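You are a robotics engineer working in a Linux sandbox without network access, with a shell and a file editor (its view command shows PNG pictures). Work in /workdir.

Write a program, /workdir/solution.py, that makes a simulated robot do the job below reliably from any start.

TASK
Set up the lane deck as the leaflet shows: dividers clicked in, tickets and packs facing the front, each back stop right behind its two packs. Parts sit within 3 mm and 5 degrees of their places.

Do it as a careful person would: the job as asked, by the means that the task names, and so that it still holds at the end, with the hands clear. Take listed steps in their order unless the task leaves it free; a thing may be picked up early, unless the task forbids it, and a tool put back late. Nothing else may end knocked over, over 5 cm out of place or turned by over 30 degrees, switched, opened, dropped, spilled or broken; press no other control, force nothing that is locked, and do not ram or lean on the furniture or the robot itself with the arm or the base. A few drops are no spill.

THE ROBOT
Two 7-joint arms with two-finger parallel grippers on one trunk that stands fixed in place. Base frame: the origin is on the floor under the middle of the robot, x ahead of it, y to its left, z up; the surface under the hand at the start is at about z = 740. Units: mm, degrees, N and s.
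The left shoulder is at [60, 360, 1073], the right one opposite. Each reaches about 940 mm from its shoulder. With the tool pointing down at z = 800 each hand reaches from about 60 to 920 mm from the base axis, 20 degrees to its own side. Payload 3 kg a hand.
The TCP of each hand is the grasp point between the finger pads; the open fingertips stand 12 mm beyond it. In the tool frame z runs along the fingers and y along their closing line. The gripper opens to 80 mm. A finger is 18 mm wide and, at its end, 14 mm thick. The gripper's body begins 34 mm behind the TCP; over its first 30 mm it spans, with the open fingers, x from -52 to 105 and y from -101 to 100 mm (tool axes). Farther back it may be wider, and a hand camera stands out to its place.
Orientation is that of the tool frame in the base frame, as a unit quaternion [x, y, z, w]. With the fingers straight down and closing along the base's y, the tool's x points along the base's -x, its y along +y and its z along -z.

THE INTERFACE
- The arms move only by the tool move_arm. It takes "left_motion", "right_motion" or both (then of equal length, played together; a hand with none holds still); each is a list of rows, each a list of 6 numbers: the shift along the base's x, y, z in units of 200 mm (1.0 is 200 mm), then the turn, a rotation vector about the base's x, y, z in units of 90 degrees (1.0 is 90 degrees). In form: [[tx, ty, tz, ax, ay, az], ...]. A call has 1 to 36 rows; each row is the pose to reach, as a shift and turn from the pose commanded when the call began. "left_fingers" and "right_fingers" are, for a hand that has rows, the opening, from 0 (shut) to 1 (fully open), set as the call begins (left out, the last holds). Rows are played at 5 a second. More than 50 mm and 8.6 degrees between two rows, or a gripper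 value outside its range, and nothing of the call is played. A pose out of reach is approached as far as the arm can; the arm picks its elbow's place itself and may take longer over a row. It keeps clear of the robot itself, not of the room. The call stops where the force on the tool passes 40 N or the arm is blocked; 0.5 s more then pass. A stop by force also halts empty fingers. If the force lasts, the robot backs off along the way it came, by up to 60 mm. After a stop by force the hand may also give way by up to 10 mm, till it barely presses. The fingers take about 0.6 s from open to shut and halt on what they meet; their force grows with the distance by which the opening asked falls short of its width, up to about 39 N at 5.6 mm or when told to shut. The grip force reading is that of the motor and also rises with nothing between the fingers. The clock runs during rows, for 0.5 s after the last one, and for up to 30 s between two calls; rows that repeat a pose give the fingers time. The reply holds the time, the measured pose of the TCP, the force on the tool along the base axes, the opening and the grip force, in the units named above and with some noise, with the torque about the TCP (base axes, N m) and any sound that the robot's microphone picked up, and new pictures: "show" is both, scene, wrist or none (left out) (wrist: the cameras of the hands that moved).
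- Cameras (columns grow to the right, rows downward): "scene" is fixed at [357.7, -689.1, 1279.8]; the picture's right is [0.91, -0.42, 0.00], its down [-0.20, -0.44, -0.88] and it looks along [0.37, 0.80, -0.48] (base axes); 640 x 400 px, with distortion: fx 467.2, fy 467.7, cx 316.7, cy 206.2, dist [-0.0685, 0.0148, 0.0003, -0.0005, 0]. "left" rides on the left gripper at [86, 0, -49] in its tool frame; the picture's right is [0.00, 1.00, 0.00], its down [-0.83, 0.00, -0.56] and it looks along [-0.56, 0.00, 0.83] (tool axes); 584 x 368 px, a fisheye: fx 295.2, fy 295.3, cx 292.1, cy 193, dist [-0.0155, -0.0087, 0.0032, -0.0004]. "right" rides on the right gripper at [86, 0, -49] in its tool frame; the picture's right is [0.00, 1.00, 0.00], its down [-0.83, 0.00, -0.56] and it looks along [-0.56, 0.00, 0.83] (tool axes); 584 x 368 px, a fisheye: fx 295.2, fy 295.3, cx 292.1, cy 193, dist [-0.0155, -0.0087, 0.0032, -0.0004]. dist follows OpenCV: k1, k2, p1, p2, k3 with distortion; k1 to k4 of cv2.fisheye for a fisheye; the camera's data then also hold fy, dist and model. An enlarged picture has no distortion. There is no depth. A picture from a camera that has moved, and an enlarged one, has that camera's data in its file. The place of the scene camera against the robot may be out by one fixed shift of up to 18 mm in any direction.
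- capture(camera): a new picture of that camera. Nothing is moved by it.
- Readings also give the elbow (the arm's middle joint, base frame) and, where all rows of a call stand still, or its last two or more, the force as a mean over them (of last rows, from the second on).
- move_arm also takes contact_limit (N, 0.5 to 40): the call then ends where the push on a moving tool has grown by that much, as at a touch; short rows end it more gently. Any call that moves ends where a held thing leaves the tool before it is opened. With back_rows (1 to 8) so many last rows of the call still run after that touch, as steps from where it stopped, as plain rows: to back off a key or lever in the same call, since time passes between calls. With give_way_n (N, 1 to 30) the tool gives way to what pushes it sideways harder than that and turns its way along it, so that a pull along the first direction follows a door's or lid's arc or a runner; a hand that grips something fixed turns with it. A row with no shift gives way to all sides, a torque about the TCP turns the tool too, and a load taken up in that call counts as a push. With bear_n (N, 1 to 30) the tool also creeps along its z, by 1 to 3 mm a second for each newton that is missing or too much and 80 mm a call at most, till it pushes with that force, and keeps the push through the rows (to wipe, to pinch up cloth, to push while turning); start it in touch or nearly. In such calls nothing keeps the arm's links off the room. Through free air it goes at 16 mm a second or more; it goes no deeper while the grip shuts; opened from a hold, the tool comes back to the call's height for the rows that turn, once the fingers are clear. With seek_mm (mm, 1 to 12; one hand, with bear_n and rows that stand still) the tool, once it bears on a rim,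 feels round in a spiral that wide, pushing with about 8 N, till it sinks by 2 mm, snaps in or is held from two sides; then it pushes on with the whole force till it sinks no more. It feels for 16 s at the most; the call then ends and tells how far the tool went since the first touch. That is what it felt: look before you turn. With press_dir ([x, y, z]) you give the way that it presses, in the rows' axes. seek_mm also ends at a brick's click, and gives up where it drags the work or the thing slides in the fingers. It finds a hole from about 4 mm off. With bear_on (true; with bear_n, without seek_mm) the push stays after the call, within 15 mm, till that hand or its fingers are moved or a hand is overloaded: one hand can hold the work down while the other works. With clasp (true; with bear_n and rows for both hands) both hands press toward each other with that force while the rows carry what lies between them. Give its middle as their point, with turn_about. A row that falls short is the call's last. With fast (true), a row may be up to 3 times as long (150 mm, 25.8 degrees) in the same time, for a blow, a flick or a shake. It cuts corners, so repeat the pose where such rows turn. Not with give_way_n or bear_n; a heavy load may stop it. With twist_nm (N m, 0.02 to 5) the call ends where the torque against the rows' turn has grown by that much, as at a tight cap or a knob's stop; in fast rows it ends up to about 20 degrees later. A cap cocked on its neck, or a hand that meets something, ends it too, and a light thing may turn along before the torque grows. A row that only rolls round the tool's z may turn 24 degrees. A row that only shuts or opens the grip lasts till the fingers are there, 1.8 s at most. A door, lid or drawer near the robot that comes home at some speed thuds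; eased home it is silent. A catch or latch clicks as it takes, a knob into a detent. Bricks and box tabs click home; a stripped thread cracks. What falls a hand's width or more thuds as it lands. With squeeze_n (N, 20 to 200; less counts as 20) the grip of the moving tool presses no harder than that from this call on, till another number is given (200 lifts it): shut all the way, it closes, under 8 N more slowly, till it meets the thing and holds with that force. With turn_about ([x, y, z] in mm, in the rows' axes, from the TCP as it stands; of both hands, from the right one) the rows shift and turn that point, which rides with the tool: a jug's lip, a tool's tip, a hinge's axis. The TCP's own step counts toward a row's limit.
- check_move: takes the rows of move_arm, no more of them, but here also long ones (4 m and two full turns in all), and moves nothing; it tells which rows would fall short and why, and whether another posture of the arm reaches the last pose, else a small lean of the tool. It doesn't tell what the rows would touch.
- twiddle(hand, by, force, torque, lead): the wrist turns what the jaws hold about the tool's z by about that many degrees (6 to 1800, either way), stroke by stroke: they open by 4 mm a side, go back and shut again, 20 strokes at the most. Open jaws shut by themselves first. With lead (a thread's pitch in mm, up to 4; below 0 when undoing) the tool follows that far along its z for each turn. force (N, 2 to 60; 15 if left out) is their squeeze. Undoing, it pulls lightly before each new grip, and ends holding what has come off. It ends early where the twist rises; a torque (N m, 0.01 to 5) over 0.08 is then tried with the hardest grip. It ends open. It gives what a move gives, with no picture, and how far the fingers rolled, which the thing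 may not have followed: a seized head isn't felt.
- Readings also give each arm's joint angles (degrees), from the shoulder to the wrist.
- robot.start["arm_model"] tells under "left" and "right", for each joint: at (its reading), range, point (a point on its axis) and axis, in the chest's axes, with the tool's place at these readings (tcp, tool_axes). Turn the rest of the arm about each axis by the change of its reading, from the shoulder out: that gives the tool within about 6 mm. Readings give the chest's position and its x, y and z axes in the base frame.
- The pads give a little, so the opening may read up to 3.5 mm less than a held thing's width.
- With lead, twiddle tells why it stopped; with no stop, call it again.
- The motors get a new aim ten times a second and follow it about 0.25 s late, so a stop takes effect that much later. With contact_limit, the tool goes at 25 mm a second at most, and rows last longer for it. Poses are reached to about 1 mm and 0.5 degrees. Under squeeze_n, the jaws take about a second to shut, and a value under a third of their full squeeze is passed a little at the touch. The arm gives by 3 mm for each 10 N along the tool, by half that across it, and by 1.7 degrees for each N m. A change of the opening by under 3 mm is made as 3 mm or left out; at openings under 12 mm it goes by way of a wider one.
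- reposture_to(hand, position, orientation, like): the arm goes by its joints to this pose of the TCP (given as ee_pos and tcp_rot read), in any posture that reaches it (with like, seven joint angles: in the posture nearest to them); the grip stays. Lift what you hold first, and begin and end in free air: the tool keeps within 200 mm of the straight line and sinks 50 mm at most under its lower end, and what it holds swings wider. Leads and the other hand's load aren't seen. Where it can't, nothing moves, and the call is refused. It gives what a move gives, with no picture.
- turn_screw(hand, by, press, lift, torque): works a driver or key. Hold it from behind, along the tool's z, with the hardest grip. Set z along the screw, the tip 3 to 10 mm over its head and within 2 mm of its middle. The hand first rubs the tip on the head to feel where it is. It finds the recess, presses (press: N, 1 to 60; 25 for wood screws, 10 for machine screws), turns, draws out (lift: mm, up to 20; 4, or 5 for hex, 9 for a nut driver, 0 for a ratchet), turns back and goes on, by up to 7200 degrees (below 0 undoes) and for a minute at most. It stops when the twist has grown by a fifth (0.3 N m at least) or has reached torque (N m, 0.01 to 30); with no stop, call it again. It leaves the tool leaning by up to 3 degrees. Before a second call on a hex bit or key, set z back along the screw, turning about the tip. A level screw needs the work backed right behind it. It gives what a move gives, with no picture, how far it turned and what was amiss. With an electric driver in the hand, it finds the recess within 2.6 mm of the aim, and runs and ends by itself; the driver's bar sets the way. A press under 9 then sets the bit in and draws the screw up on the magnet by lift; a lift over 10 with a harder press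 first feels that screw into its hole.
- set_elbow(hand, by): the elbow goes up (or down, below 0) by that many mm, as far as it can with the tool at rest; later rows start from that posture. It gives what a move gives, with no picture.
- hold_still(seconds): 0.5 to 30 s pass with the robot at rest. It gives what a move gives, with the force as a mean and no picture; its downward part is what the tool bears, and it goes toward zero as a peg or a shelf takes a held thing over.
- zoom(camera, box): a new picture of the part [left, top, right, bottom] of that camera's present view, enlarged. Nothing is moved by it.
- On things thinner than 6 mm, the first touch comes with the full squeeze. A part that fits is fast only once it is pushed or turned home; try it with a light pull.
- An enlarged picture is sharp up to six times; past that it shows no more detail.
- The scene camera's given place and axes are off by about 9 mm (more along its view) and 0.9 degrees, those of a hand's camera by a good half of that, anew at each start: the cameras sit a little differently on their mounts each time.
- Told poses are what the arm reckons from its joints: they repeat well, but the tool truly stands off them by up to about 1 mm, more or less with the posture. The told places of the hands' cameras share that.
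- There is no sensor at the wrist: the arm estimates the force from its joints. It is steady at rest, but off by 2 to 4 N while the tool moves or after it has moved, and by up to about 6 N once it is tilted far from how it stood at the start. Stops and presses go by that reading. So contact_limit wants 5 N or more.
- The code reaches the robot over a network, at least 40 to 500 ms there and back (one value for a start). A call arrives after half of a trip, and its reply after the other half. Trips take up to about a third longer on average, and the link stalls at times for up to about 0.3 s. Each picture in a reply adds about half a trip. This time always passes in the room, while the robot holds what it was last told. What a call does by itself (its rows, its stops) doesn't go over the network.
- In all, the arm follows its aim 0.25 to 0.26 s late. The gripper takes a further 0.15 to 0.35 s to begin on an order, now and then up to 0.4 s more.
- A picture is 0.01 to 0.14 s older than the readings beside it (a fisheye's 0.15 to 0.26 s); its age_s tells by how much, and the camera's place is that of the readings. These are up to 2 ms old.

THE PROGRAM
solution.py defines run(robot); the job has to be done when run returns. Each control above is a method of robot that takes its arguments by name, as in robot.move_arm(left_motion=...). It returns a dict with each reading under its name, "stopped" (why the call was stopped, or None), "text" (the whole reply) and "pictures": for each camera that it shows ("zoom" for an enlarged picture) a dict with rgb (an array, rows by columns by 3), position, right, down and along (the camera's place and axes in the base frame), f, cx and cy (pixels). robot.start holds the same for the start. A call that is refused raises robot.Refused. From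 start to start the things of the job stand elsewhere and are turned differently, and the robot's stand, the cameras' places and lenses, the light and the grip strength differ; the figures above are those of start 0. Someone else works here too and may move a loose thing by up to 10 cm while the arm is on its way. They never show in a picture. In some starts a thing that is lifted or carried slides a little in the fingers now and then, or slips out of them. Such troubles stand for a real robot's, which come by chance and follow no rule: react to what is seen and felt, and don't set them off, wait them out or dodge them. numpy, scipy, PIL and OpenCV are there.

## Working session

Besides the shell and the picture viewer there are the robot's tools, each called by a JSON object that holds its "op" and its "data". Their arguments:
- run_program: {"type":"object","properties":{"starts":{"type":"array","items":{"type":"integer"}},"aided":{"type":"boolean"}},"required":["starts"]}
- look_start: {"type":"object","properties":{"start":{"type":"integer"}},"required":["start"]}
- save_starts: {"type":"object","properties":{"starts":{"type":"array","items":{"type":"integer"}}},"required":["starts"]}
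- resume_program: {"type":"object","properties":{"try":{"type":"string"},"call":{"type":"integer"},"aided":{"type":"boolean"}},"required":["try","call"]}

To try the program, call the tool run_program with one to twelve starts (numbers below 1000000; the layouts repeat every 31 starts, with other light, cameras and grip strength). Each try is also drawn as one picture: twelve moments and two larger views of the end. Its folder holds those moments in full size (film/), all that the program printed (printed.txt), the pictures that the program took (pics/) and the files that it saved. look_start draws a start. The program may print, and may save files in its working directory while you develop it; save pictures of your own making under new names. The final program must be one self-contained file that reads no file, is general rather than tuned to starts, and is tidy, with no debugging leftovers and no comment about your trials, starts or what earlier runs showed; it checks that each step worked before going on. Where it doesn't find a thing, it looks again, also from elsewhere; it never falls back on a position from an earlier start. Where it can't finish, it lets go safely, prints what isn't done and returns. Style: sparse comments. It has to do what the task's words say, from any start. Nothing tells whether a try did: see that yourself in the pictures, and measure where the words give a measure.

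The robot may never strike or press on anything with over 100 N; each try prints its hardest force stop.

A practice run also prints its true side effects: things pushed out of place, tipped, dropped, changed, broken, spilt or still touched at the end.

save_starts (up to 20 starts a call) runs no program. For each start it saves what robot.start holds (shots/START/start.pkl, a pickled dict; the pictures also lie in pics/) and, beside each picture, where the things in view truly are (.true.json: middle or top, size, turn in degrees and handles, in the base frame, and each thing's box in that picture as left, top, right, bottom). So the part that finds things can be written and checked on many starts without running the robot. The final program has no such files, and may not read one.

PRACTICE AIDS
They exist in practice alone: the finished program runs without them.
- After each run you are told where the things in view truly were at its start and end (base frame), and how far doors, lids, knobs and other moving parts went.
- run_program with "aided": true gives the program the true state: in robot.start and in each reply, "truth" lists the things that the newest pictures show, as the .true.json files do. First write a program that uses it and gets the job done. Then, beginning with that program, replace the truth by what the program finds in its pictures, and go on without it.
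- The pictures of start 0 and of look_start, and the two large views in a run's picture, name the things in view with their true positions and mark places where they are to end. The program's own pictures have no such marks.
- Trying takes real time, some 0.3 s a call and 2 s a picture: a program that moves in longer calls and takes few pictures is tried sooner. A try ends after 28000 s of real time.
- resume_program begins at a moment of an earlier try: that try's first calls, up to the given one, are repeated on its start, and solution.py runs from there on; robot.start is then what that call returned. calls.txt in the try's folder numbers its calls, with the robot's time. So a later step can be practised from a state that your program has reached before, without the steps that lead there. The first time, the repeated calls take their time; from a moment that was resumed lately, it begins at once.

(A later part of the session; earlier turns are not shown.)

View /workdir/v/a.png

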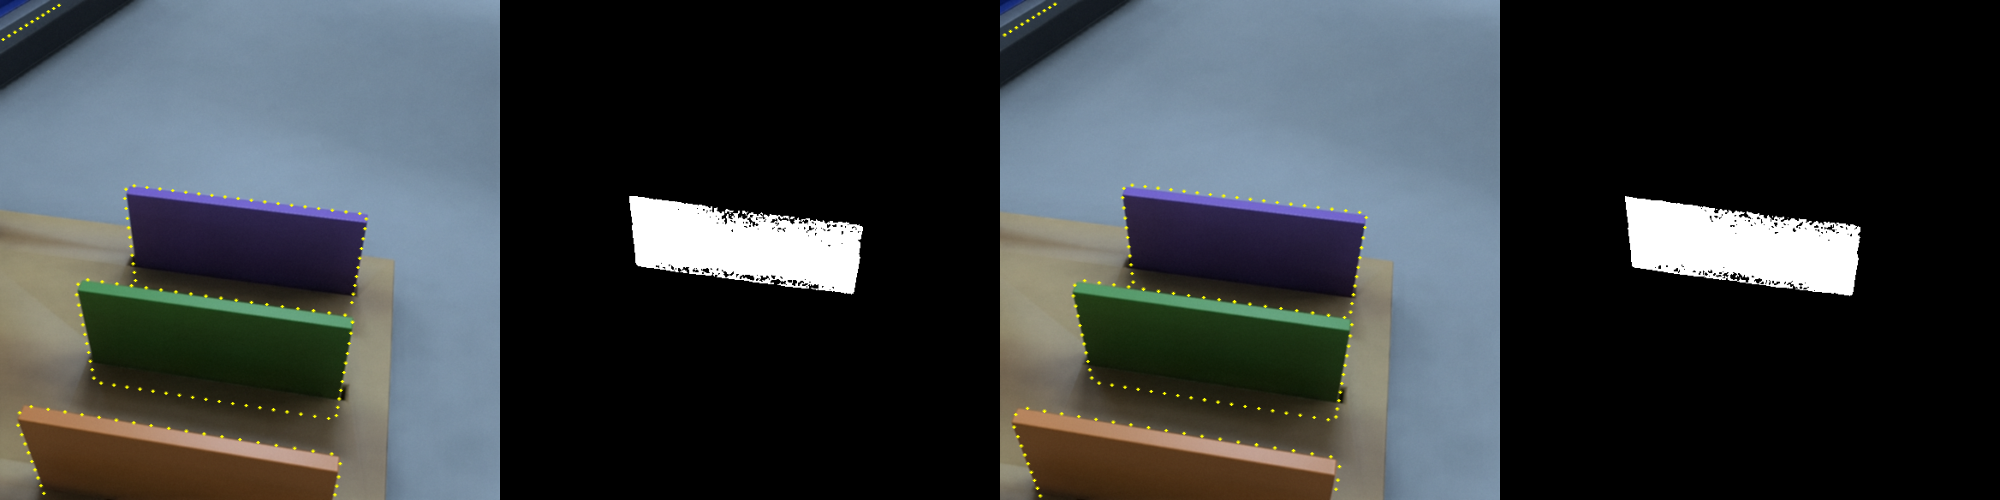

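```bash
cd /workdir && ls && wc -l src/*.py && cat src/a_core.py src/b1_shapes.py
```

```text
__pycache__
b1.py
base.py
cache_011_33.pkl
cache_011_34.pkl
cache_011_37.pkl
cache_011_47.pkl
cache_011_51.pkl
cache_011_54.pkl
cache_011_56.pkl
cache_011_57.pkl
d1.txt
d2.txt
deckfit.pkl
dev_rec.py
dry.py
dv.py
e1.py
ed.py
exp.py
exp_drop.py
fins.pkl
fitdeck.py
hull.py
hulls.pkl
mk.sh
mkres.py
mont.py
off.py
pics
rec0.pkl
rec1.pkl
runs
shots
solution.py
src
start0
stats.py
t1.py
t10.py
t11.py
t12.py
t13.py
t14.py
t15.py
t16.py
t17.py
t18.py
t19.py
t2.py
t20.py
t21.py
t22.py
t23.py
t24.py
t25.pkl
t25.py
t26.py
t27.py
t28.py
t29.py
t3.py
t30.py
t31.py
t32.py
t33.py
t34.py
t35.py
t36.py
t37.py
t38.py
t39.py
t4.py
t40.py
t41.py
t42.py
t5.py
t6.py
t7.py
t8.py
t9.py
v
   121 src/a_core.py
   188 src/b1_shapes.py
   343 src/b2_view.py
   184 src/b3_search.py
   192 src/c_hand.py
    86 src/d_grips.py
   257 src/e_bench.py
   709 src/f_job.py
  2080 total
"""Sets up the lane deck: dividers, price fences, two rows of packs, back stops."""
from collections import Counter
from functools import lru_cache, partial
from itertools import product, takewhile

import cv2
import numpy as np
from scipy.ndimage import gaussian_filter1d
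from scipy.spatial import ConvexHull
from scipy.spatial.transform import Rotation

# Poses are 4x4 matrices in the base frame; mm, degrees, N.
X, Y, Z = np.eye(3)
FINGERS_DOWN = np.diag([-1.0, 1.0, -1.0, 1.0])
TIP = 12.0
TABLE_Z = 740.0


class Trouble(Exception):
    """A step did not work; near: where things may now lie otherwise than thought."""

    def __init__(self, text, near=None):
        super().__init__(text)
        self.near = near


def shift(x=0.0, y=0.0, z=0.0):
    T = np.eye(4)
    T[:3, 3] = x, y, z
    return T


def turn(x=0.0, y=0.0, z=0.0):
    T = np.eye(4)
    T[:3, :3] = cv2.Rodrigues(np.radians([x, y, z]))[0]
    return T


def frame(point, z, y):
    T = shift(*point)
    T[:3, :3] = np.c_[np.cross(y, z), y, z]
    return T


def twist(v):
    return shift(*v[:3]) @ turn(*v[3:6])


def inv(T):
    U = np.eye(4)
    U[:3, :3] = T[:3, :3].T
    U[:3, 3] = -T[:3, :3].T @ T[:3, 3]
    return U


def carry(T, points):
    return np.asarray(points, float) @ T[:3, :3].T + T[:3, 3]


def rotvec(T):
    return Rotation.from_matrix(T[:3, :3]).as_rotvec(degrees=True)


def apart(A, B):
    return np.linalg.norm(A[:3, 3] - B[:3, 3]), np.linalg.norm(rotvec(inv(A) @ B))


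def heading(v):
    return np.degrees(np.arctan2(v[1], v[0]))


def wrap(angle, middle=0.0):
    return (angle - middle + 180.0) % 360.0 - 180.0 + middle


def unit(v):
    return v / (np.linalg.norm(v, axis=-1, keepdims=True) + 1e-12)


def tool(point, yaw, pitch=0.0):
    """Fingers down; at yaw 0 the camera looks along +x, and pitch tips its view down."""
    return shift(*point) @ turn(z=yaw) @ turn(y=pitch) @ FINGERS_DOWN


def at_height(T, z):
    return shift(z=z - T[2, 3]) @ T


def solve(residuals, x, rounds=2):
    """Gauss-Newton; residuals(x) gives (measurements, priors), the former weighted robustly."""
    for _ in range(rounds):
        n = len(residuals(x)[0])
        r = np.concatenate(residuals(x))
        J = np.array([np.concatenate(residuals(x + 1e-3 * e)) - r for e in np.eye(len(x))]).T / 1e-3
        step, w = np.zeros(len(x)), np.ones(len(r))
        for softness in (8.0, 4.0, 2.0, 2.0):
            w[:n] = 1.0 / (1.0 + ((r + J @ step)[:n] / softness) ** 2)
            step = np.linalg.solve(J.T @ (J * w[:, None]) + 1e-9 * np.eye(len(x)), -J.T @ (w * r))
        x = x + step
    return x


def told_pose(picture):
    T = shift(*picture["position"])
    u, _, vt = np.linalg.svd(np.array([picture["right"], picture["down"], picture["along"]], float).T)
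    T[:3, :3] = u @ vt
    return T


def lens(picture, local):
    """Pixels of points given in the camera's own axes."""
    x, y, z = local[..., 0], local[..., 1], local[..., 2]
    if picture.get("model") == "fisheye":
        r = np.hypot(x, y) + 1e-9
        t = np.minimum(np.arctan2(r, z), 1.5)
        k = picture["dist"]
        s = t * (1 + t * t * (k[0] + t * t * (k[1] + t * t * (k[2] + t * t * k[3])))) / r
    else:
        s = 1.0 / np.maximum(z, 1.0)
    return np.stack([picture["cx"] + picture["f"] * x * s,
                     picture["cy"] + picture.get("fy", picture["f"]) * y * s], -1)


# ---------------------------------------------------------------- shapes

def box(x, y, z):
    return np.array([[a, b, c] for a in x for b in y for c in z], float)


def plate(half, thick, low, high, radii):
    """An upright plate along x whose two top corners are rounded."""
    profile = [(-half, low), (half, low)]
    for side, r in zip((-1, 1), radii):
        profile += [(side * (half - r + r * np.cos(a)), high - r + r * np.sin(a))
                    for a in np.linspace(0, np.pi / 2, 5)]
    return np.array([[x, y, z] for x, z in profile for y in (-thick / 2, thick / 2)])


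def mirrored(points):
    return np.unique([[a * x, b * y, z] for x, y, z in points for a in (-1, 1) for b in (-1, 1)], axis=0)


class Shape:
    """A union of convex pieces, with its edges cut into short lengths.

    rims: lines that stand in for the edges of the last piece, a thin sheet in the xz plane.
    """

    def __init__(self, *pieces, step=4.0, rims=()):
        self.pieces, self.planes = pieces, []
        edges = []

        def add(a, b, one, other):
            n = max(1, int(round(np.linalg.norm(b - a) / step)))
            edges.extend([*(a + (m + 0.5) * (b - a) / n), *(b - a) / n, *one, *other, number] for m in range(n))

        for number, points in enumerate(pieces):
            hull = ConvexHull(points)
            self.planes.append(np.unique(hull.equations.round(5), axis=0))
            for i, k in np.ndindex(hull.neighbors.shape) if points is not pieces[-1] or not rims else ():
                one, other = hull.equations[[i, hull.neighbors[i, k]], :3]
                if hull.neighbors[i, k] > i and one @ other < 0.9999:
                    add(*points[np.delete(hull.simplices[i], k)], one, other)
        for rim in rims:
            for a, b in zip(rim, rim[1:]):
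                out = 1e-4 * np.cross(Y, b - a)
                add(a, b, out + Y, out - Y)
        edges = np.array(edges)
        self.point, self.run, self.one, self.other = (edges[:, k:k + 3] for k in (0, 3, 6, 9))
        self.piece = edges[:, 12].astype(int)
        self.corners = np.vstack(pieces)
        self.middle = (self.corners.min(0) + self.corners.max(0)) / 2
        self.radius = np.linalg.norm(self.corners - self.middle, axis=1).max()
        centres = np.array([points.mean(0) for points in pieces])[self.piece]
        self.skin = np.vstack([self.point, self.corners, (self.point + centres)[::4] / 2])

    def depth(self, points):
        """Distance of points from the shape (a lower bound); below zero inside."""
        return np.min([(points @ p[:, :3].T + p[:, 3]).max(1) for p in self.planes], axis=0)

    def crossed(self, eye, points, reach=1.0, grown=0.0, skip=None):
        """Whether the sight lines from the eye to reach times as far as the points meet the shape."""
        hit = np.zeros(len(points), bool)
        for number, planes in enumerate(self.planes):
            height = planes[:, :3] @ eye + planes[:, 3] - grown
            if height.max() <= 0:
                continue
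            rate = (points - eye) @ planes[:, :3].T
            t = -height / np.where(np.abs(rate) < 1e-9, 1e-9, rate)
            enter = np.where(rate < 0, t, 0.0).max(1)
            leave = np.where(rate >= 0, t, reach).min(1)
            hit |= (enter < np.minimum(leave, reach)) & (True if skip is None else skip != number)
        return hit


class Kind:
    """A sort of thing. Its frame: x along it, z up from its foot; its front looks along -y.

    rests: rolls about x at which it stays on a table. prints: white patches as (y, x, x, z, z).
    bridge: half the widest gap in its colour. bulk: the room that it takes up, if not its shape.
    """

    def __init__(self, name, shape, rests=(0,), rough=0.15, prints=(), bridge=0.0, bulk=None):
        self.name, self.shape, self.bulk = name, shape, bulk or shape
        self.rests, self.rough, self.prints, self.bridge = rests, rough, prints, bridge
        self.half, _, self.height = self.bulk.corners.max(0)
        inner = shape.point - shape.middle
        inner = np.vstack([inner - np.clip(inner, -2.0, 2.0), 0.5 * inner])
        probes = [np.zeros(3)]
        while len(probes) < 28:
            probes.append(inner[np.linalg.norm(inner[:, None] - probes, axis=2).min(1).argmax()])
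        self.probes = np.array(probes)


def pouch(*seals):
    """A pack with the wavy rims of its two seals, each given by its span of z and its x and y from the foot up."""
    rims = []
    for span, x, y in seals:
        rim, inward = np.c_[x, y, np.linspace(*span, len(x))], 5.0 * np.sign(x[0]) * X
        rim = np.vstack([rim[0] * [1, 0.6, 1] - inward, rim, rim[-1] * [1, 0.6, 1] - inward])
        rims.append(rim if x[0] > 0 else rim[::-1])
    return Shape(*PACK.shape.pieces, step=3.3, rims=rims)


DIVIDER = Kind("divider", Shape(box((-58.7, 58.7), (-7, 7), (0, 9.5)), plate(58.7, 3, 9.5, 51, (10, 20))), (0, 97, -97))
FENCE = Kind("price fence", Shape(box((-36, 36), (-2, 2), (0, 40))), (90,), prints=[(-2, -22, 22, 19, 34)], bridge=9.0)
STOP = Kind("back stop", Shape(plate(23, 3, 11, 84, (14, 14)), box((-15, 15), (-1.5, 1.5), (0, 11))), (90,))
PACK = Kind("pack", Shape(mirrored([(17.5, 4.5, 0), (17, 11.5, 8), (16, 11.3, 43.5), (16, 4.5, 54.5),
                                    (23.5, 8, 12), (23.5, 8, 45.5), (28, 1.5, 4.5), (27, 1.5, 47)]),
                          box((-33.5, 33.5), (-0.8, 0.8), (0, 56))), (0, 90), rough=0.9,
            prints=[(-11.5, -20, 20, 27, 47), (-11.5, 8, 20, 10, 20), (11.5, -20, -2, 9, 23)], bridge=11.0,
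            bulk=Shape(box((-36, 36), (-13, 13), (0, 56))))
POUCHES = {
    "green": pouch(((-0.3, 55.6), (-35.7, -32.8, -34.1, -34.6, -32.5, -34.2, -37), (1.3, 0.8, -2, -1.4, 1.4, 0.7, -2)),
                   ((-0.2, 53.9), (33.2, 34.7, 33, 32.3, 33.5, 34.5, 33.3), (2.4, 1.6, -1.4, -0.3, 1.8, 2.2, -0.7))),
    "orange": pouch(((-0.5, 54.2), (-34.7, -32.8, -34.3, -33.6, -31.6, -34.3, -36.2), (1.7, 3, 2.4, 4.6, 8.2, 7.2, 0)),
                    ((-1, 55.8), (33.2, 34, 34.3, 31.2, 33.2, 34.9, 33.5), (5.3, 7.4, 2.2, -1, 2.6, 5, 3.3))),
    "violet": pouch(((-0.5, 55), (-33.6, -33.9, -34.5, -32.5, -32.5, -35.3, -34.3), (3, -0.5, -1.6, 1.6, 3.5, 1.2, 1)),
                    ((-0.4, 54), (35.9, 35, 32, 33, 34.7, 32.9, 34.3), (1.2, -1.6, -2.1, 0.5, 0.6, -2.3, -1.3)))}
RACK = Kind("rack", Shape(box((-94.5, 94.5), (-56, 56), (0, 16)), step=6.0), rough=0.4, bridge=28.0)
RACK_SLOTS = [(x, y, 6.0) for x in (-46.0, 64.0) for y in (-40.0, 0.0, 40.0)]
LEAFLET = Kind("leaflet", Shape(np.array([[x, y, z] for x in (-212, 212) for y, z in ((0, 0), (143, 264), (143, 0))]),
                                step=12.0), rough=0.8)
TABLE = (Shape(box((200, 1100), (-800, 1200), (700, TABLE_Z)), step=400.0), np.eye(4))

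# The deck's frame: x to the back, y to the left, z up from the floor of its lanes.
DECK_HEIGHT = 28.0
RAIL = Shape(box((-75, -61), (-136, 136), (-DECK_HEIGHT, 3.5)), step=8.0)
DECK = Shape(box((-61, 66), (-136, 136), (-DECK_HEIGHT, -0.5)), *RAIL.pieces, step=8.0)
GROOVES = (-120.0, -40.0, 40.0, 120.0)
LANES = {"green": 80.0, "orange": 0.0, "violet": -80.0}
FENCE_X, PACK_X, STOP_X = -68.0, (-46.0, -18.0), 0.0


def hole_rims():
    """Rims of the deck's holes: point, run, and direction away from the hole."""
    holes = [(0.0, y, -0.4, 59.8, 7.5) for y in GROOVES]
    for y in LANES.values():
        holes += [(STOP_X, y, -0.4, 2.25, 15.55), (STOP_X + 28, y, -0.4, 2.25, 15.55), (FENCE_X, y, 3.6, 2.75, 36.7)]
    rims = []
    for x, y, z, *halves in holes:
        for axis in (0, 1):
            out, run = np.eye(3)[axis], np.eye(3)[1 - axis]
            span = max(halves[1 - axis] - 1.5, 1.0)
            n = int(np.ceil(span / 5.0))
            for side in ((1,) if halves[axis] > 50 else (-1, 1)):
                for k in range(n):
                    point = [x, y, z] + side * halves[axis] * out + ((2 * k + 1) / n - 1) * span * run
                    rims.append([*point, *(2 * span / n * run), *(side * out)])
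    return np.array(rims)


RIMS = hole_rims()
LEAFLET_EDGE = np.array([[x, 0, 0, 10, 0, 0, 0, 1, 0] for x in range(-205, 206, 10)], float)


@lru_cache(maxsize=None)
def gripper(gap):
    """The hand in its tool frame."""
    pieces = [box((-20, 20), (-101, 101), (-105, -34)), box((-50, 50), (-50, 50), (-230, -95)),
              box((82, 118), (-17, 17), (-76, -33)), box((20, 82), (-8, 8), (-110, -55)),
              box((-54, -20), (-17, 17), (-95, -42))]
    for side in (-1, 1):
        inner = side * gap / 2
        pad = box((-9, 9), (inner, inner + side * 14.5), (-7, TIP))
        shank = np.vstack([box((-9, 9), (inner + side * 6, inner + side * 14.5), (-7,)),
                           box((-11, 11), (inner + side * 14, inner + side * 27), (-24, -34))])
        pieces += [pad, shank]
    return Shape(*pieces, step=6.0)


def clearance(solid, others, enough=30.0):
    """Least distance from a solid, a (shape, pose) pair, to the others; below zero where they overlap."""
    shape, back = solid[0], inv(solid[1])
    for other, pose in others:
        T = back @ pose
        if shape.depth(carry(T, other.middle[None]))[0] - other.radius < enough:
            enough = min(enough, shape.depth(carry(T, other.skin)).min(), other.depth(carry(inv(T), shape.skin)).min())
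    return enough


def hidden(eye, points, solids, grown=1.0):
    hit = np.zeros(len(points), bool)
    for shape, pose in solids:
        back = inv(pose)
        start, ends = carry(back, eye), carry(back, points)
        if np.linalg.norm(np.cross(unit(ends - start), shape.middle - start), axis=1).min(initial=1e9) < shape.radius:
            hit |= shape.crossed(start, ends, 0.995, grown)
    return hit
```

```bash
cd /workdir && cat src/b2_view.py src/b3_search.py
```

```text
# ---------------------------------------------------------------- seeing

# Hue from, hue to, least and most saturation.
TINTS = {"blue": (208, 247, 0.33, 1.0), "violet": (249, 300, 0.25, 1.0), "green": (80, 160, 0.24, 1.0),
         "orange": (8, 31, 0.36, 1.0), "wood": (27.5, 44, 0.25, 0.66)}


class Thing:
    """odds: what speaks for each of its flips, against the way round that it is taken to be."""

    def __init__(self, kind, colour, pose, odds=(0.0, 0.0, 0.0, 0.0)):
        self.kind, self.colour, self.pose, self.odds = kind, colour, pose, odds
        self.place, self.clicked, self.checked = None, False, False

    @property
    def sort(self):
        return self.kind, self.colour

    @property
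    def sure(self):
        return not self.kind.prints or max(self.odds[1:]) < -0.25

    @property
    def tint(self):
        return "deep orange" if self.kind is FENCE and self.colour == "orange" else self.colour

    @property
    def solid(self):
        return POUCHES[self.colour] if self.kind is PACK else self.kind.shape, self.pose

    @property
    def bulk(self):
        return self.kind.bulk, self.pose

    @property
    def middle(self):
        return carry(self.pose, self.kind.shape.middle)

    @property
    def upright(self):
        return self.pose[2, 2] > 0.9

    def corners(self, margin=0.0):
        points = carry(self.pose, self.kind.shape.corners)
        return (points[:, None] + box(*[(-margin, margin)] * 3)).reshape(-1, 3)

    def moved(self, pose):
        return Thing(self.kind, self.colour, pose, self.odds)

    def flips(self):
        """The thing, and the three half turns of it that fill the same room."""
        middle = shift(*self.kind.shape.middle)
        return [self.moved(self.pose @ middle @ turn(*axis) @ inv(middle))
                for axis in ((0, 0, 0), (0, 0, 180), (180, 0, 0), (0, 180, 0))]

    def ways(self):
        """The half turns that count as the same."""
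        return self.flips()[:2] if self.kind is STOP else [self]

    def stood(self):
        """The same, set straight on its foot if it leans only a little."""
        if self.pose[2, 2] < 0.99:
            return self
        return self.moved(shift(*self.pose[:3, 3]) @ turn(z=heading(self.pose[:, 0])))

    def clamped(self):
        """Of a thing given in the tool frame: the same, squarely between the pads."""
        side = self.pose[:3, np.abs(self.pose[1, :3]).argmax()]
        thing = self.moved(turn(*np.degrees(np.cross(side, np.sign(side[1]) * Y))) @ self.pose)
        return self.moved(shift(y=-thing.middle[1]) @ thing.pose)

    def lowered(self, floor):
        return self.moved(shift(z=floor - self.corners()[:, 2].min()) @ self.pose)

    def __str__(self):
        return f"{self.colour} {self.kind.name}" if self.colour in LANES else self.kind.name


class View:
    """A picture from a hand's camera; hands lists the grippers' solids at that moment."""

    def __init__(self, picture, hand, hands=()):
        self.picture, self.hand, self.hands = picture, hand, list(hands)
        self.told = told_pose(picture)
        self.nudge = np.zeros(6)
        self.size = np.array(picture["rgb"].shape[1::-1])
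        rgb = cv2.GaussianBlur(picture["rgb"].astype(np.float32), (0, 0), 0.7)
        few = rgb[::4, ::4].reshape(-1, 3)
        plain = few[(np.ptp(few, axis=1) < 0.2 * few.max(1)) & (few.max(1) > 50) & (few.max(1) < 235)]
        grey = np.median(plain, axis=0) if len(plain) > 300 else np.ones(3)
        self.rgb = rgb * (grey.mean() / grey).astype(np.float32)
        self.masks = {}

    @property
    def pose(self):
        return self.told @ twist(self.hand.skew + self.nudge)

    def project(self, points):
        return lens(self.picture, carry(inv(self.pose), points))

    def shows(self, points, border=3.0):
        uv = self.project(points)
        inside = ((uv > border) & (uv < self.size - 1 - border)).all(-1)
        ahead = unit(carry(inv(self.pose), points))[..., 2]
        return inside & (ahead > (0.56 if self.picture.get("model") == "fisheye" else 0.2))

    def sample(self, image, points):
        uv = self.project(points).astype(np.float32)
        flat = uv.reshape(len(uv), -1, 2)
        values = cv2.remap(image, flat[..., 0], flat[..., 1], cv2.INTER_LINEAR, borderMode=cv2.BORDER_REPLICATE)
        return values.reshape(uv.shape[:-1] + image.shape[2:])

    def scale(self, points):
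        """Pixels for each mm at these points."""
        local = carry(inv(self.pose), points)
        far = np.linalg.norm(local, axis=-1) if self.picture.get("model") == "fisheye" else local[..., 2]
        return self.picture["f"] / np.maximum(far, 10.0)

    def hidden(self, points, solids, grown=1.0):
        return hidden(self.pose[:3, 3], points, [*solids, *self.hands], grown)

    def mask(self, tint):
        if tint not in self.masks:
            h, s, v = cv2.split(cv2.cvtColor(self.rgb / 255, cv2.COLOR_RGB2HSV))
            if tint == "white":
                floor = cv2.medianBlur(cv2.resize(np.uint8(np.clip(v, 0, 1) * 255), None, fx=0.25, fy=0.25), 45)
                found = (s < 0.2) & (v * 255 > 1.13 * cv2.resize(floor, tuple(self.size)))
            elif tint == "pale":
                found = s < 0.25
            elif tint == "deep orange":
                found = (self.mask("orange") > 0) & (h < 22.5 + 9.0 * s)
            else:
                low, high, pale, deep = TINTS[tint]
                found = (h > low) & (h < high) & (s > pale) & (s <= deep) & (s * v > 0.045)
            self.masks[tint] = found.astype(np.float32)
        return self.masks[tint]

    def paint(self, solid):
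        image = np.zeros(self.size[::-1], np.uint8)
        shape, pose = solid
        for number, piece in enumerate(shape.pieces):
            points = carry(pose, np.vstack([piece, shape.point[shape.piece == number]]))
            if carry(inv(self.pose), points)[:, 2].min() > 10.0:
                uv = np.clip(self.project(points), -2e3, 2e3)
                cv2.fillConvexPoly(image, cv2.convexHull(np.int32(uv * 8)), 1, shift=3)
        return image > 0

    def edges(self, points, runs, outs, reach, tint):
        """Seeks the picture's edges beside model edges.

        Gives for each the normal of the plane through the camera and the edge found (camera axes),
        whether one was found, and whether the tint covers both sides, which hides it.
        """
        across = unit(np.cross(runs, points - self.pose[:3, 3]))
        across *= np.where((across * outs).sum(1) < 0, -1.0, 1.0)[:, None]
        scale = self.scale(points)
        pitch = np.maximum(reach / 16.0, 0.35 / scale)
        steps = np.arange(-24, 25)[None, :] * pitch[:, None]
        grid = (points[:, None, None] + steps[:, :, None, None] * across[:, None, None]
                + np.linspace(-0.4, 0.4, 5)[None, None, :, None] * runs[:, None, None])
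        blur = max(1.0, 0.8 / np.median(pitch * scale))
        slope = gaussian_filter1d(self.sample(self.rgb, grid).mean(2), blur, axis=1, order=1)
        strength = slope.mean(2) if tint == "hole" else np.sqrt((slope ** 2).mean(2))
        score, merged = strength * blur / 1.5, np.zeros(len(points), bool)
        if tint not in (None, "hole"):
            share = self.sample(self.mask(tint), grid).mean(2)
            fall = -gaussian_filter1d(share, 2 * blur, axis=1, order=1) * 5 * blur
            score = 2.5 * score * np.clip(fall, 0, 1) * (fall > 0.3)
            merged = share[:, 16:40].mean(1) > 0.9
        limit = np.maximum(reach, 2.5 / scale)[:, None]
        score = np.where(np.abs(steps) <= limit, score * (1 - 0.4 * (steps / limit) ** 2), 0.0)
        rows = np.arange(len(points))
        best = score[:, 3:-3].argmax(1) + 3
        found = score[rows, best] > 1.0
        best += strength[rows[:, None], best[:, None] + np.arange(-2, 3)].argmax(1) - 2
        a, b, c = (strength[rows, best + k] for k in (-1, 0, 1))
        found &= (b >= a) & (b >= c)
        offset = steps[rows, best] + pitch * np.clip(0.5 * (a - c) / (a - 2 * b + c - 1e-9), -1, 1)
        back = inv(self.pose)
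        normal = unit(np.cross(runs @ back[:3, :3].T, carry(back, points + offset[:, None] * across)))
        return normal, found, merged


def outline(view, thing, solids, creases=False):
    """The model edges of a thing that should show in a view."""
    shape, pose = thing.solid
    eye = carry(inv(pose), view.pose[:3, 3])
    sight = unit(eye - shape.point)
    one, other = (sight * shape.one).sum(1), (sight * shape.other).sum(1)
    keep = (one > 0) != (other > 0)
    if creases:
        keep |= (one > 0.15) & (other > 0.15) & ((shape.one * shape.other).sum(1) < 0.5)
    keep &= np.linalg.norm(np.cross(unit(shape.run), sight), axis=1) > 0.25
    x, y, z = shape.point.T
    for side, left, right, low, high in thing.kind.prints if thing.kind is PACK else ():
        keep &= ~((y / side > 0.5) & (x > left - 6) & (x < right + 6) & (z > low - 2) & (z < high + 2))
    index = np.nonzero(keep)[0]
    index = index[~shape.crossed(eye, shape.point[index], 2.0, 0.05, shape.piece[index])]
    points = carry(pose, shape.point[index])
    return index[view.shows(points) & ~view.hidden(points, solids)]


def measure(thing, views, solids, reach, tint):
    """For each view: model points, planes that they should lie in, spread, and edges in view."""
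    shape, turned = thing.solid[0], thing.pose[:3, :3].T
    rough = np.where(shape.piece == 1, min(thing.kind.rough, 0.4), thing.kind.rough)
    marks = []
    for view in views:
        index = outline(view, thing, solids, creases=tint is None)
        if len(index):
            points = carry(thing.pose, shape.point[index])
            outs = (shape.one[index] + shape.other[index]) @ turned
            normal, found, merged = view.edges(points, shape.run[index] @ turned, outs, reach, tint)
            spread = np.hypot(rough[index], 0.4 / view.scale(points))
            marks.append((inv(view.pose), shape.point[index][found], normal[found], spread[found],
                          (found | ~merged).sum()))
    return marks


def misfit(marks, pose):
    return np.concatenate([np.zeros(0)] + [(carry(back @ pose, points) * normal).sum(1) / spread
                                           for back, points, normal, spread, _ in marks])


def fit(thing, views, freedom, reaches, solids=(), pivot=None):
    """Fits a thing's outline to the views; gives it, and the share of its outline that matches.

    freedom: spread of shifts and turns along the axes of pivot (by default, the base's at its middle).
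    A plate that stands in a slot may always lean.
    """
    tint = None if thing.kind is STOP else thing.tint
    if pivot is None and thing.kind in (FENCE, STOP) and thing.upright:
        pivot, freedom = thing.stood().pose @ shift(z=5.0), np.maximum(freedom, (0, 0, 0, 3.0, 0, 0))
    pivot = shift(*thing.middle) if pivot is None else pivot
    local, freedom = inv(pivot) @ thing.pose, np.array(freedom, float)
    x, marks = np.zeros(6), []
    for reach in reaches:
        marks = measure(thing, views, solids, reach, tint)
        if sum(len(mark[1]) for mark in marks) < 6:
            return thing, 0.0
        loose = max(1.0, reach / (8 * np.median(np.concatenate([mark[3] for mark in marks]))))
        x = solve(lambda v: (misfit(marks, pivot @ twist(v) @ local) / loose, 2 * v / freedom), x, 1)
        thing = thing.moved(pivot @ twist(x) @ local)
    matched = np.exp(-0.5 * (misfit(marks, thing.pose) / 3.0) ** 2).sum()
    return thing, matched / max(sum(mark[4] for mark in marks), 15)


def spot(views, pose, marks, span, yaws, solids=(), rises=(0.0,)):
    """Slides and turns a pattern of dark-to-light edges over its plane; gives the best pose and its match."""
    cell, best = 2.0, (0.0, pose)
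    n = (np.array(span) / cell).astype(int)
    sides = [np.rint((marks[:, :2] + side * 2.0 * marks[:, 6:8]) / cell).astype(int) for side in (-1, 1)]
    edge = np.abs(sides).max((0, 1))
    xs, ys = (np.arange(-m, m + 1) * cell for m in n + edge)
    lights = [np.log(view.rgb.mean(2) + 8) for view in views]
    free = [~view.hidden(carry(pose, marks[:, :3]), solids) if solids else np.ones(len(marks), bool) for view in views]
    for yaw, rise in product(yaws, rises):
        plane, score = pose @ shift(z=rise) @ turn(z=yaw), np.zeros(2 * n + 1, np.float32)
        for z in np.unique(marks[:, 2]):
            cells = carry(plane, np.stack(np.meshgrid(xs, ys, [z], indexing="ij"), -1)[:, :, 0])
            for view, light, usable in zip(views, lights, free):
                plan = np.where(view.shows(cells), view.sample(light, cells), np.nan)
                for k in np.nonzero(usable & (marks[:, 2] == z))[0]:
                    dark, bright = (plan[i:i + len(score), j:j + score.shape[1]]
                                    for i, j in (side[k] + edge for side in sides))
                    score += np.fmin(np.fmax(bright - dark, 0.0), 0.25)
        match = score.max() / (0.25 * max(np.sum(free), 10))
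        if match > best[0]:
            best = (match, plane @ shift(*(np.unravel_index(score.argmax(), score.shape) - n) * cell))
    return best[1], best[0]


def rim_marks(view, deck, reach, solids, anchors=()):
    """Deck points found in a view, the planes that they should lie in, their spread, and the edges in view.

    Besides the holes' rims these are the outlines of anchors, the places where dividers sit fast.
    """
    fast = [place.moved(deck @ place.pose) for place in anchors]
    marks, count = [(np.zeros((0, 3)), np.zeros((0, 3)), np.zeros(0))], 0
    for place, thing in zip(anchors, fast):
        screens = [*solids, (DECK, deck), *(other.solid for other in fast if other is not thing)]
        for _, points, normal, spread, shown in measure(thing, [view], screens, reach, thing.tint):
            marks.append((carry(place.pose, points[::3]), normal[::3], 1.5 * spread[::3]))
            count += (shown + 2) // 3
    points = carry(deck, RIMS[:, :3])
    rims = RIMS[view.shows(points) & ~view.hidden(points, [*solids, *(thing.solid for thing in fast)], 2.0)]
    if len(rims):
        points, turned = carry(deck, rims[:, :3]), deck[:3, :3].T
        normal, found, _ = view.edges(points, rims[:, 3:6] @ turned, rims[:, 6:9] @ turned, reach, "hole")
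        marks.append((rims[found, :3], normal[found], np.hypot(0.15, 0.3 / view.scale(points[found]))))
    return *map(np.concatenate, zip(*marks)), count + len(rims)


def rim_misfit(camera, deck, marks):
    return (carry(inv(camera) @ deck, marks[0]) * marks[1]).sum(1) / marks[2]


SKEW = np.array([8.0, 8.0, 16.0, 1.0, 1.0, 1.0])
WOBBLE = np.array([0.3, 0.3, 0.3, 0.05, 0.05, 0.05])


def register(views, deck, reaches, solids=(), anchors=(), loose=(3.0, 3.0, 0.01, 1.0), wobble=WOBBLE, hands=()):
    """Fits the deck's pose, each view's own small error and, for the given hands, the camera's mounting.

    Gives the deck's pose and the share of the rims in view that match.
    """
    first = 4 + 6 * len(hands)
    spread = np.r_[loose, np.tile(SKEW, len(hands)), np.tile(wobble, len(views))]
    x = np.r_[np.zeros(4), np.ravel([hand.skew for hand in hands]), np.ravel([view.nudge for view in views])]

    def apply(v):
        for hand, skew in zip(hands, v[4:first].reshape(-1, 6)):
            hand.skew = skew
        for view, nudge in zip(views, v[first:].reshape(-1, 6)):
            view.nudge = nudge
        return deck @ shift(*v[:3]) @ turn(z=v[3])

    def errors(v):
        pose = apply(v)
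        return np.concatenate([rim_misfit(view.pose, pose, mark) for view, mark in zip(views, marks)])

    for reach in reaches:
        pose = apply(x)
        marks = [rim_marks(view, pose, reach, solids, anchors) for view in views]
        x = solve(lambda v: (errors(v) / max(1.0, reach / 1.2), 2 * v / spread), x, 2)
    return apply(x), (np.abs(errors(x)) < 3.5).sum() / max(sum(mark[3] for mark in marks), 20)


def calibrate(views, deck):
    """Finds the deck's pose together with the mounting errors of the cameras that took the views."""
    good = []
    for view in views:
        seen = spot([view], deck, RIMS, (60, 60), np.arange(-4.5, 5, 1.5), rises=range(-28, 29, 7))[0]
        error = inv(view.pose) @ deck @ inv(seen) @ view.pose
        view.nudge = np.r_[error[:3, 3], rotvec(error)]
        if register([view], deck, (4, 2.5, 1.5, 1.2), loose=[0.01] * 4, wobble=3 * SKEW)[1] > 0.75:
            good.append(view)
    hands = list({view.hand for view in views})
    if any(sum(view.hand is hand for view in good) < 3 for hand in hands):
        raise Trouble("the deck's holes do not show in the pictures")
    return register(good, deck, (1.2, 1.2), loose=(30.0, 30.0, 0.7, 10.0), hands=hands)[0]


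# ---------------------------------------------------------------- searching

LEVEL = (12.0, 12.0, 0.01, 0.01, 0.01, 12.0)
FREE = (12.0, 12.0, 12.0, 15.0, 15.0, 15.0)
# Ways in which a thing may have come to lean in its place.
KNOCKS = ([turn(x=angle) for angle in (-30, -15, 0, 15, 30)]
          + [shift(-angle / 2.5, 0, abs(angle) / 5) @ turn(y=angle) for angle in (-36, -24, -12, 12, 24, 36)]
          + [shift(0, y, 10) @ turn(x=angle) for y, angle in ((0, 0), (0, -15), (15, 15), (30, 30), (15, -15))])


def distances(mask):
    return cv2.distanceTransform(np.uint8(~mask), cv2.DIST_L2, 3)


def opened(mask, reach):
    """A mask without its thin strokes."""
    return distances(distances(~mask) > reach) <= reach


def best_views(thing, views):
    """The views that show a thing, without the distant ones."""
    views = sorted((view for view in views if view.shows(thing.corners()).mean() > 0.5),
                   key=lambda view: -view.scale(thing.middle))
    return views[:3] + [view for view in views[3:] if view.scale(thing.middle) > 0.8 * views[0].scale(thing.middle)]


def patches(view, thing, scale):
    """Where a thing's tint shows, with the prints on it filled in."""
    mask = view.mask(thing.tint) > 0
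    return mask | ~opened(~mask, thing.kind.bridge * scale) if thing.kind.bridge else mask


def filled(thing, views, solids):
    """The share of a thing's body that shows its tint; a stop need only be pale."""
    points, shown = carry(thing.pose, thing.kind.probes + thing.kind.shape.middle), []
    for view in views:
        mask = view.mask("pale") if thing.kind is STOP else patches(view, thing, view.scale(thing.middle))
        shown += list(view.sample(np.float32(mask), points)[view.shows(points) & ~view.hidden(points, solids)])
    return sum(shown) / max(len(shown), 4 + 4 * len(views))


def print_match(thing, views, solids):
    """How well the white prints lie where they should, from -1 to 1."""
    kind, total, weights = thing.kind, 0.0, 0.0
    x, z = np.mgrid[-18:18.1:2.0, 0.2 * kind.height:0.82 * kind.height:2.0].reshape(2, -1)
    for view in views if kind.prints else ():
        facing = unit(carry(inv(thing.pose), view.pose[:3, 3]) - kind.shape.middle)[1]
        y = np.sign(facing) * abs(kind.prints[0][0])
        points = carry(thing.pose, np.c_[x, np.full(len(x), y), z])
        seen = view.shows(points) & ~view.hidden(points, solids)
        due = np.any([(side == y) & (x >= a) & (x <= b) & (z >= c) & (z <= d) for side, a, b, c, d in kind.prints], 0)
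        plain = view.sample(np.float32(opened(view.mask(thing.colour) > 0, 0.9 * view.scale(thing.middle))), points)
        weight = max(abs(facing) - 0.25, 0.0) ** 2 * min(view.scale(thing.middle), 1.5) * seen / len(x)
        total += weight @ (2 * np.abs(plain - due) - 1)
        weights += weight.sum()
    return total / max(weights, 0.05)


def fit_any_way(thing, views, freedom, reaches, solids, pivot=None):
    """As fit, for that half turn of the thing which these views and the earlier ones speak for."""
    fits = [fit(flip, views, freedom, reaches, solids, pivot) for flip in thing.flips()]
    standing = 0.0 if pivot is not None else 0.1 if thing.kind is PACK else 0.3
    odds = np.add(thing.odds, [support + print_match(flip, views, solids) + standing * flip.upright
                               for flip, support in fits])
    best = odds.argmax()
    thing, support = fits[best]
    thing.odds = np.maximum(odds - odds[best], -0.6)[np.arange(4) ^ best]
    return thing, support


def best_fit(fitter, guesses, views, freedom, reaches, solids, pivot=None):
    """Fits the first guess, and the others too if it matches only in part; one that hides itself can't win."""
    def rated(guess):
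        thing, support = fitter(guess, views, freedom, reaches, solids, pivot)
        return thing, support, (support - 0.33) * sum(len(outline(view, thing, solids)) for view in views)

    first = rated(guesses[0])
    if first[1] > 0.85 or len(guesses) == 1:
        return first[:2]
    other = max(map(rated, guesses[1:]), key=lambda entry: entry[2])
    return (other if other[1] > first[1] + 0.1 and other[2] > first[2] else first)[:2]


def overlap(one, other):
    points = carry(inv(other.pose) @ one.pose, one.kind.probes + one.kind.shape.middle)
    return (other.kind.shape.depth(points) < 1.0).mean() > 0.2


def alike(one, other):
    turned = np.abs(np.diag(inv(one.pose) @ other.pose)).min() < np.cos(np.radians(5.0))
    return np.linalg.norm(one.middle - other.middle) < 3.5 and not turned


class Hull:
    """For each cell of a box of room, how well all views agree that a tint is there."""

    CELL = 4.0

    def __init__(self, views, low, high, leaflet):
        self.views, self.low, self.blind = views, np.array(low, float), [leaflet.solid]
        axes = [np.arange(a, b, self.CELL, dtype=np.float32) for a, b in zip(low, high)]
        cells = np.stack(np.meshgrid(*axes, indexing="ij"), -1)
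        self.shape = cells.shape[:3]
        cells = cells.reshape(len(cells), -1, 3)
        self.maps = [np.where(view.shows(cells)[..., None], view.project(cells), -9).astype(np.float32)
                     for view in views]
        self.count = np.maximum(2.0, sum(uv[..., 0] > 0 for uv in self.maps))

    def agreement(self, sample, known):
        total = 0.0
        for view, uv in zip(self.views, self.maps):
            scale = view.scale(view.pose[:3, 3] + view.pose[:3, 2] * (TABLE_Z - view.pose[2, 3]) / view.pose[2, 2])
            image = np.float32(np.clip(1.0 - distances(patches(view, sample, scale)) / (3.0 * scale), -2.0, 1.0))
            for other in ("blue", *LANES):
                image[(view.mask(other) > 0) & (image < -0.3)] = -0.3
            for solid in [thing.solid for thing in known] + view.hands + self.blind * (sample.kind is STOP):
                image[view.paint(solid)] = 0.0
            total = total + cv2.remap(image, uv, None, cv2.INTER_LINEAR)
        return (total / self.count).reshape(self.shape).astype(np.float32)

    def guesses(self, sample, known, floor, most):
        """Poses that lie within the tint: resting on the floor, or any at all if floor is None."""
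        kind, volume = sample.kind, self.agreement(sample, known)
        if floor is None:
            turns = [turn(z=yaw) @ turn(x=roll) @ turn(y=pitch) for roll in range(0, 180, 15)
                     for yaw in range(0, 180, 12) for pitch in range(0, 180, 30)]
        else:
            turns = [turn(z=yaw) @ turn(x=roll) for roll in kind.rests for yaw in range(0, 180, 5)]
        margin = int(np.linalg.norm(kind.probes, axis=1).max() / self.CELL) + 2
        padded = np.pad(volume, margin, constant_values=-1.0)
        padded[:, :, margin - 1] = padded[:, :, margin]
        strides = np.array(padded.strides) // padded.itemsize
        cells = np.argwhere(volume > max(0.25, np.partition(volume.ravel(), -4000)[-4000] if floor is None else 0))
        found = []
        for T in turns:
            pose, some = T @ shift(*-kind.shape.middle), cells
            if floor is not None:
                pose = sample.moved(pose).lowered(floor).pose
                some = cells[cells[:, 2] == round((carry(pose, kind.shape.middle)[2] - self.low[2]) / self.CELL)]
            steps = np.rint(carry(T, kind.probes) / self.CELL).astype(int) @ strides
            score = padded.ravel()[((some + margin) @ strides)[:, None] + steps].mean(1)
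            found += [(score[i], self.low + some[i] * self.CELL, T, pose)
                      for i in np.argsort(-score)[:3 if floor is None else 40]]
        chosen = []
        for score, middle, T, pose in sorted(found, key=lambda entry: -entry[0]):
            if score < 0.15 or len(chosen) == most:
                break
            if all(np.linalg.norm(middle - at) > (50 if kind is RACK else 14) or np.abs(np.diag(T.T @ U)).min() < 0.94
                   for at, U, _ in chosen):
                chosen.append((middle, T, sample.moved(shift(*middle * [1, 1, floor is None]) @ pose)))
        return [thing for _, _, thing in chosen]

    def seek(self, sample, known, fixed, wanted, floors, hints=()):
        """Finds up to the wanted number of things like the sample, besides the known ones.

        fixed: solids that may hide them. floors: heights that they may rest on, or None for any pose.
        hints: where they may be leaning.
        """
        found, sunk = [], 7.5 if sample.kind is PACK else 11.0
        while len(found) < wanted:
            solids = [thing.solid for thing in known + found] + fixed
            most = 4 + 3 * (wanted - len(found))
            guesses = [(guess, FREE if floor is None else LEVEL) for floor in floors
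                       for guess in self.guesses(sample, known + found, floor, 20 if floor is None else most)]
            guesses += [(sample.moved(hint.pose @ lean), FREE) for hint in hints for lean in KNOCKS]
            tried = []
            for guess, freedom in guesses:
                views = best_views(guess, self.views)
                fitter = fit_any_way if sample.kind is PACK or sample.kind is DIVIDER and freedom is FREE else fit
                thing, support = fitter(guess, views, freedom, (8, 5, 3), solids)
                support *= filled(thing, views, solids)
                if support > 0.3 and clearance(thing.solid, solids + [TABLE]) > -sunk and not (
                        freedom is FREE and any(way is LEVEL and alike(thing, other) for _, other, _, way in tried)):
                    tried.append((support + 0.08 * (freedom is LEVEL), thing, views, freedom))
            before = len(found)
            for rating, thing, views, freedom in sorted(tried, key=lambda entry: -entry[0]):
                if len(found) < wanted and not any(overlap(thing, other) for other in known + found):
                    if len(found) == before or rating > 0.7:
                        found.append(fit_any_way(thing, views, freedom, (4, 2), solids)[0])
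            if len(found) == before:
                break
        return found
```

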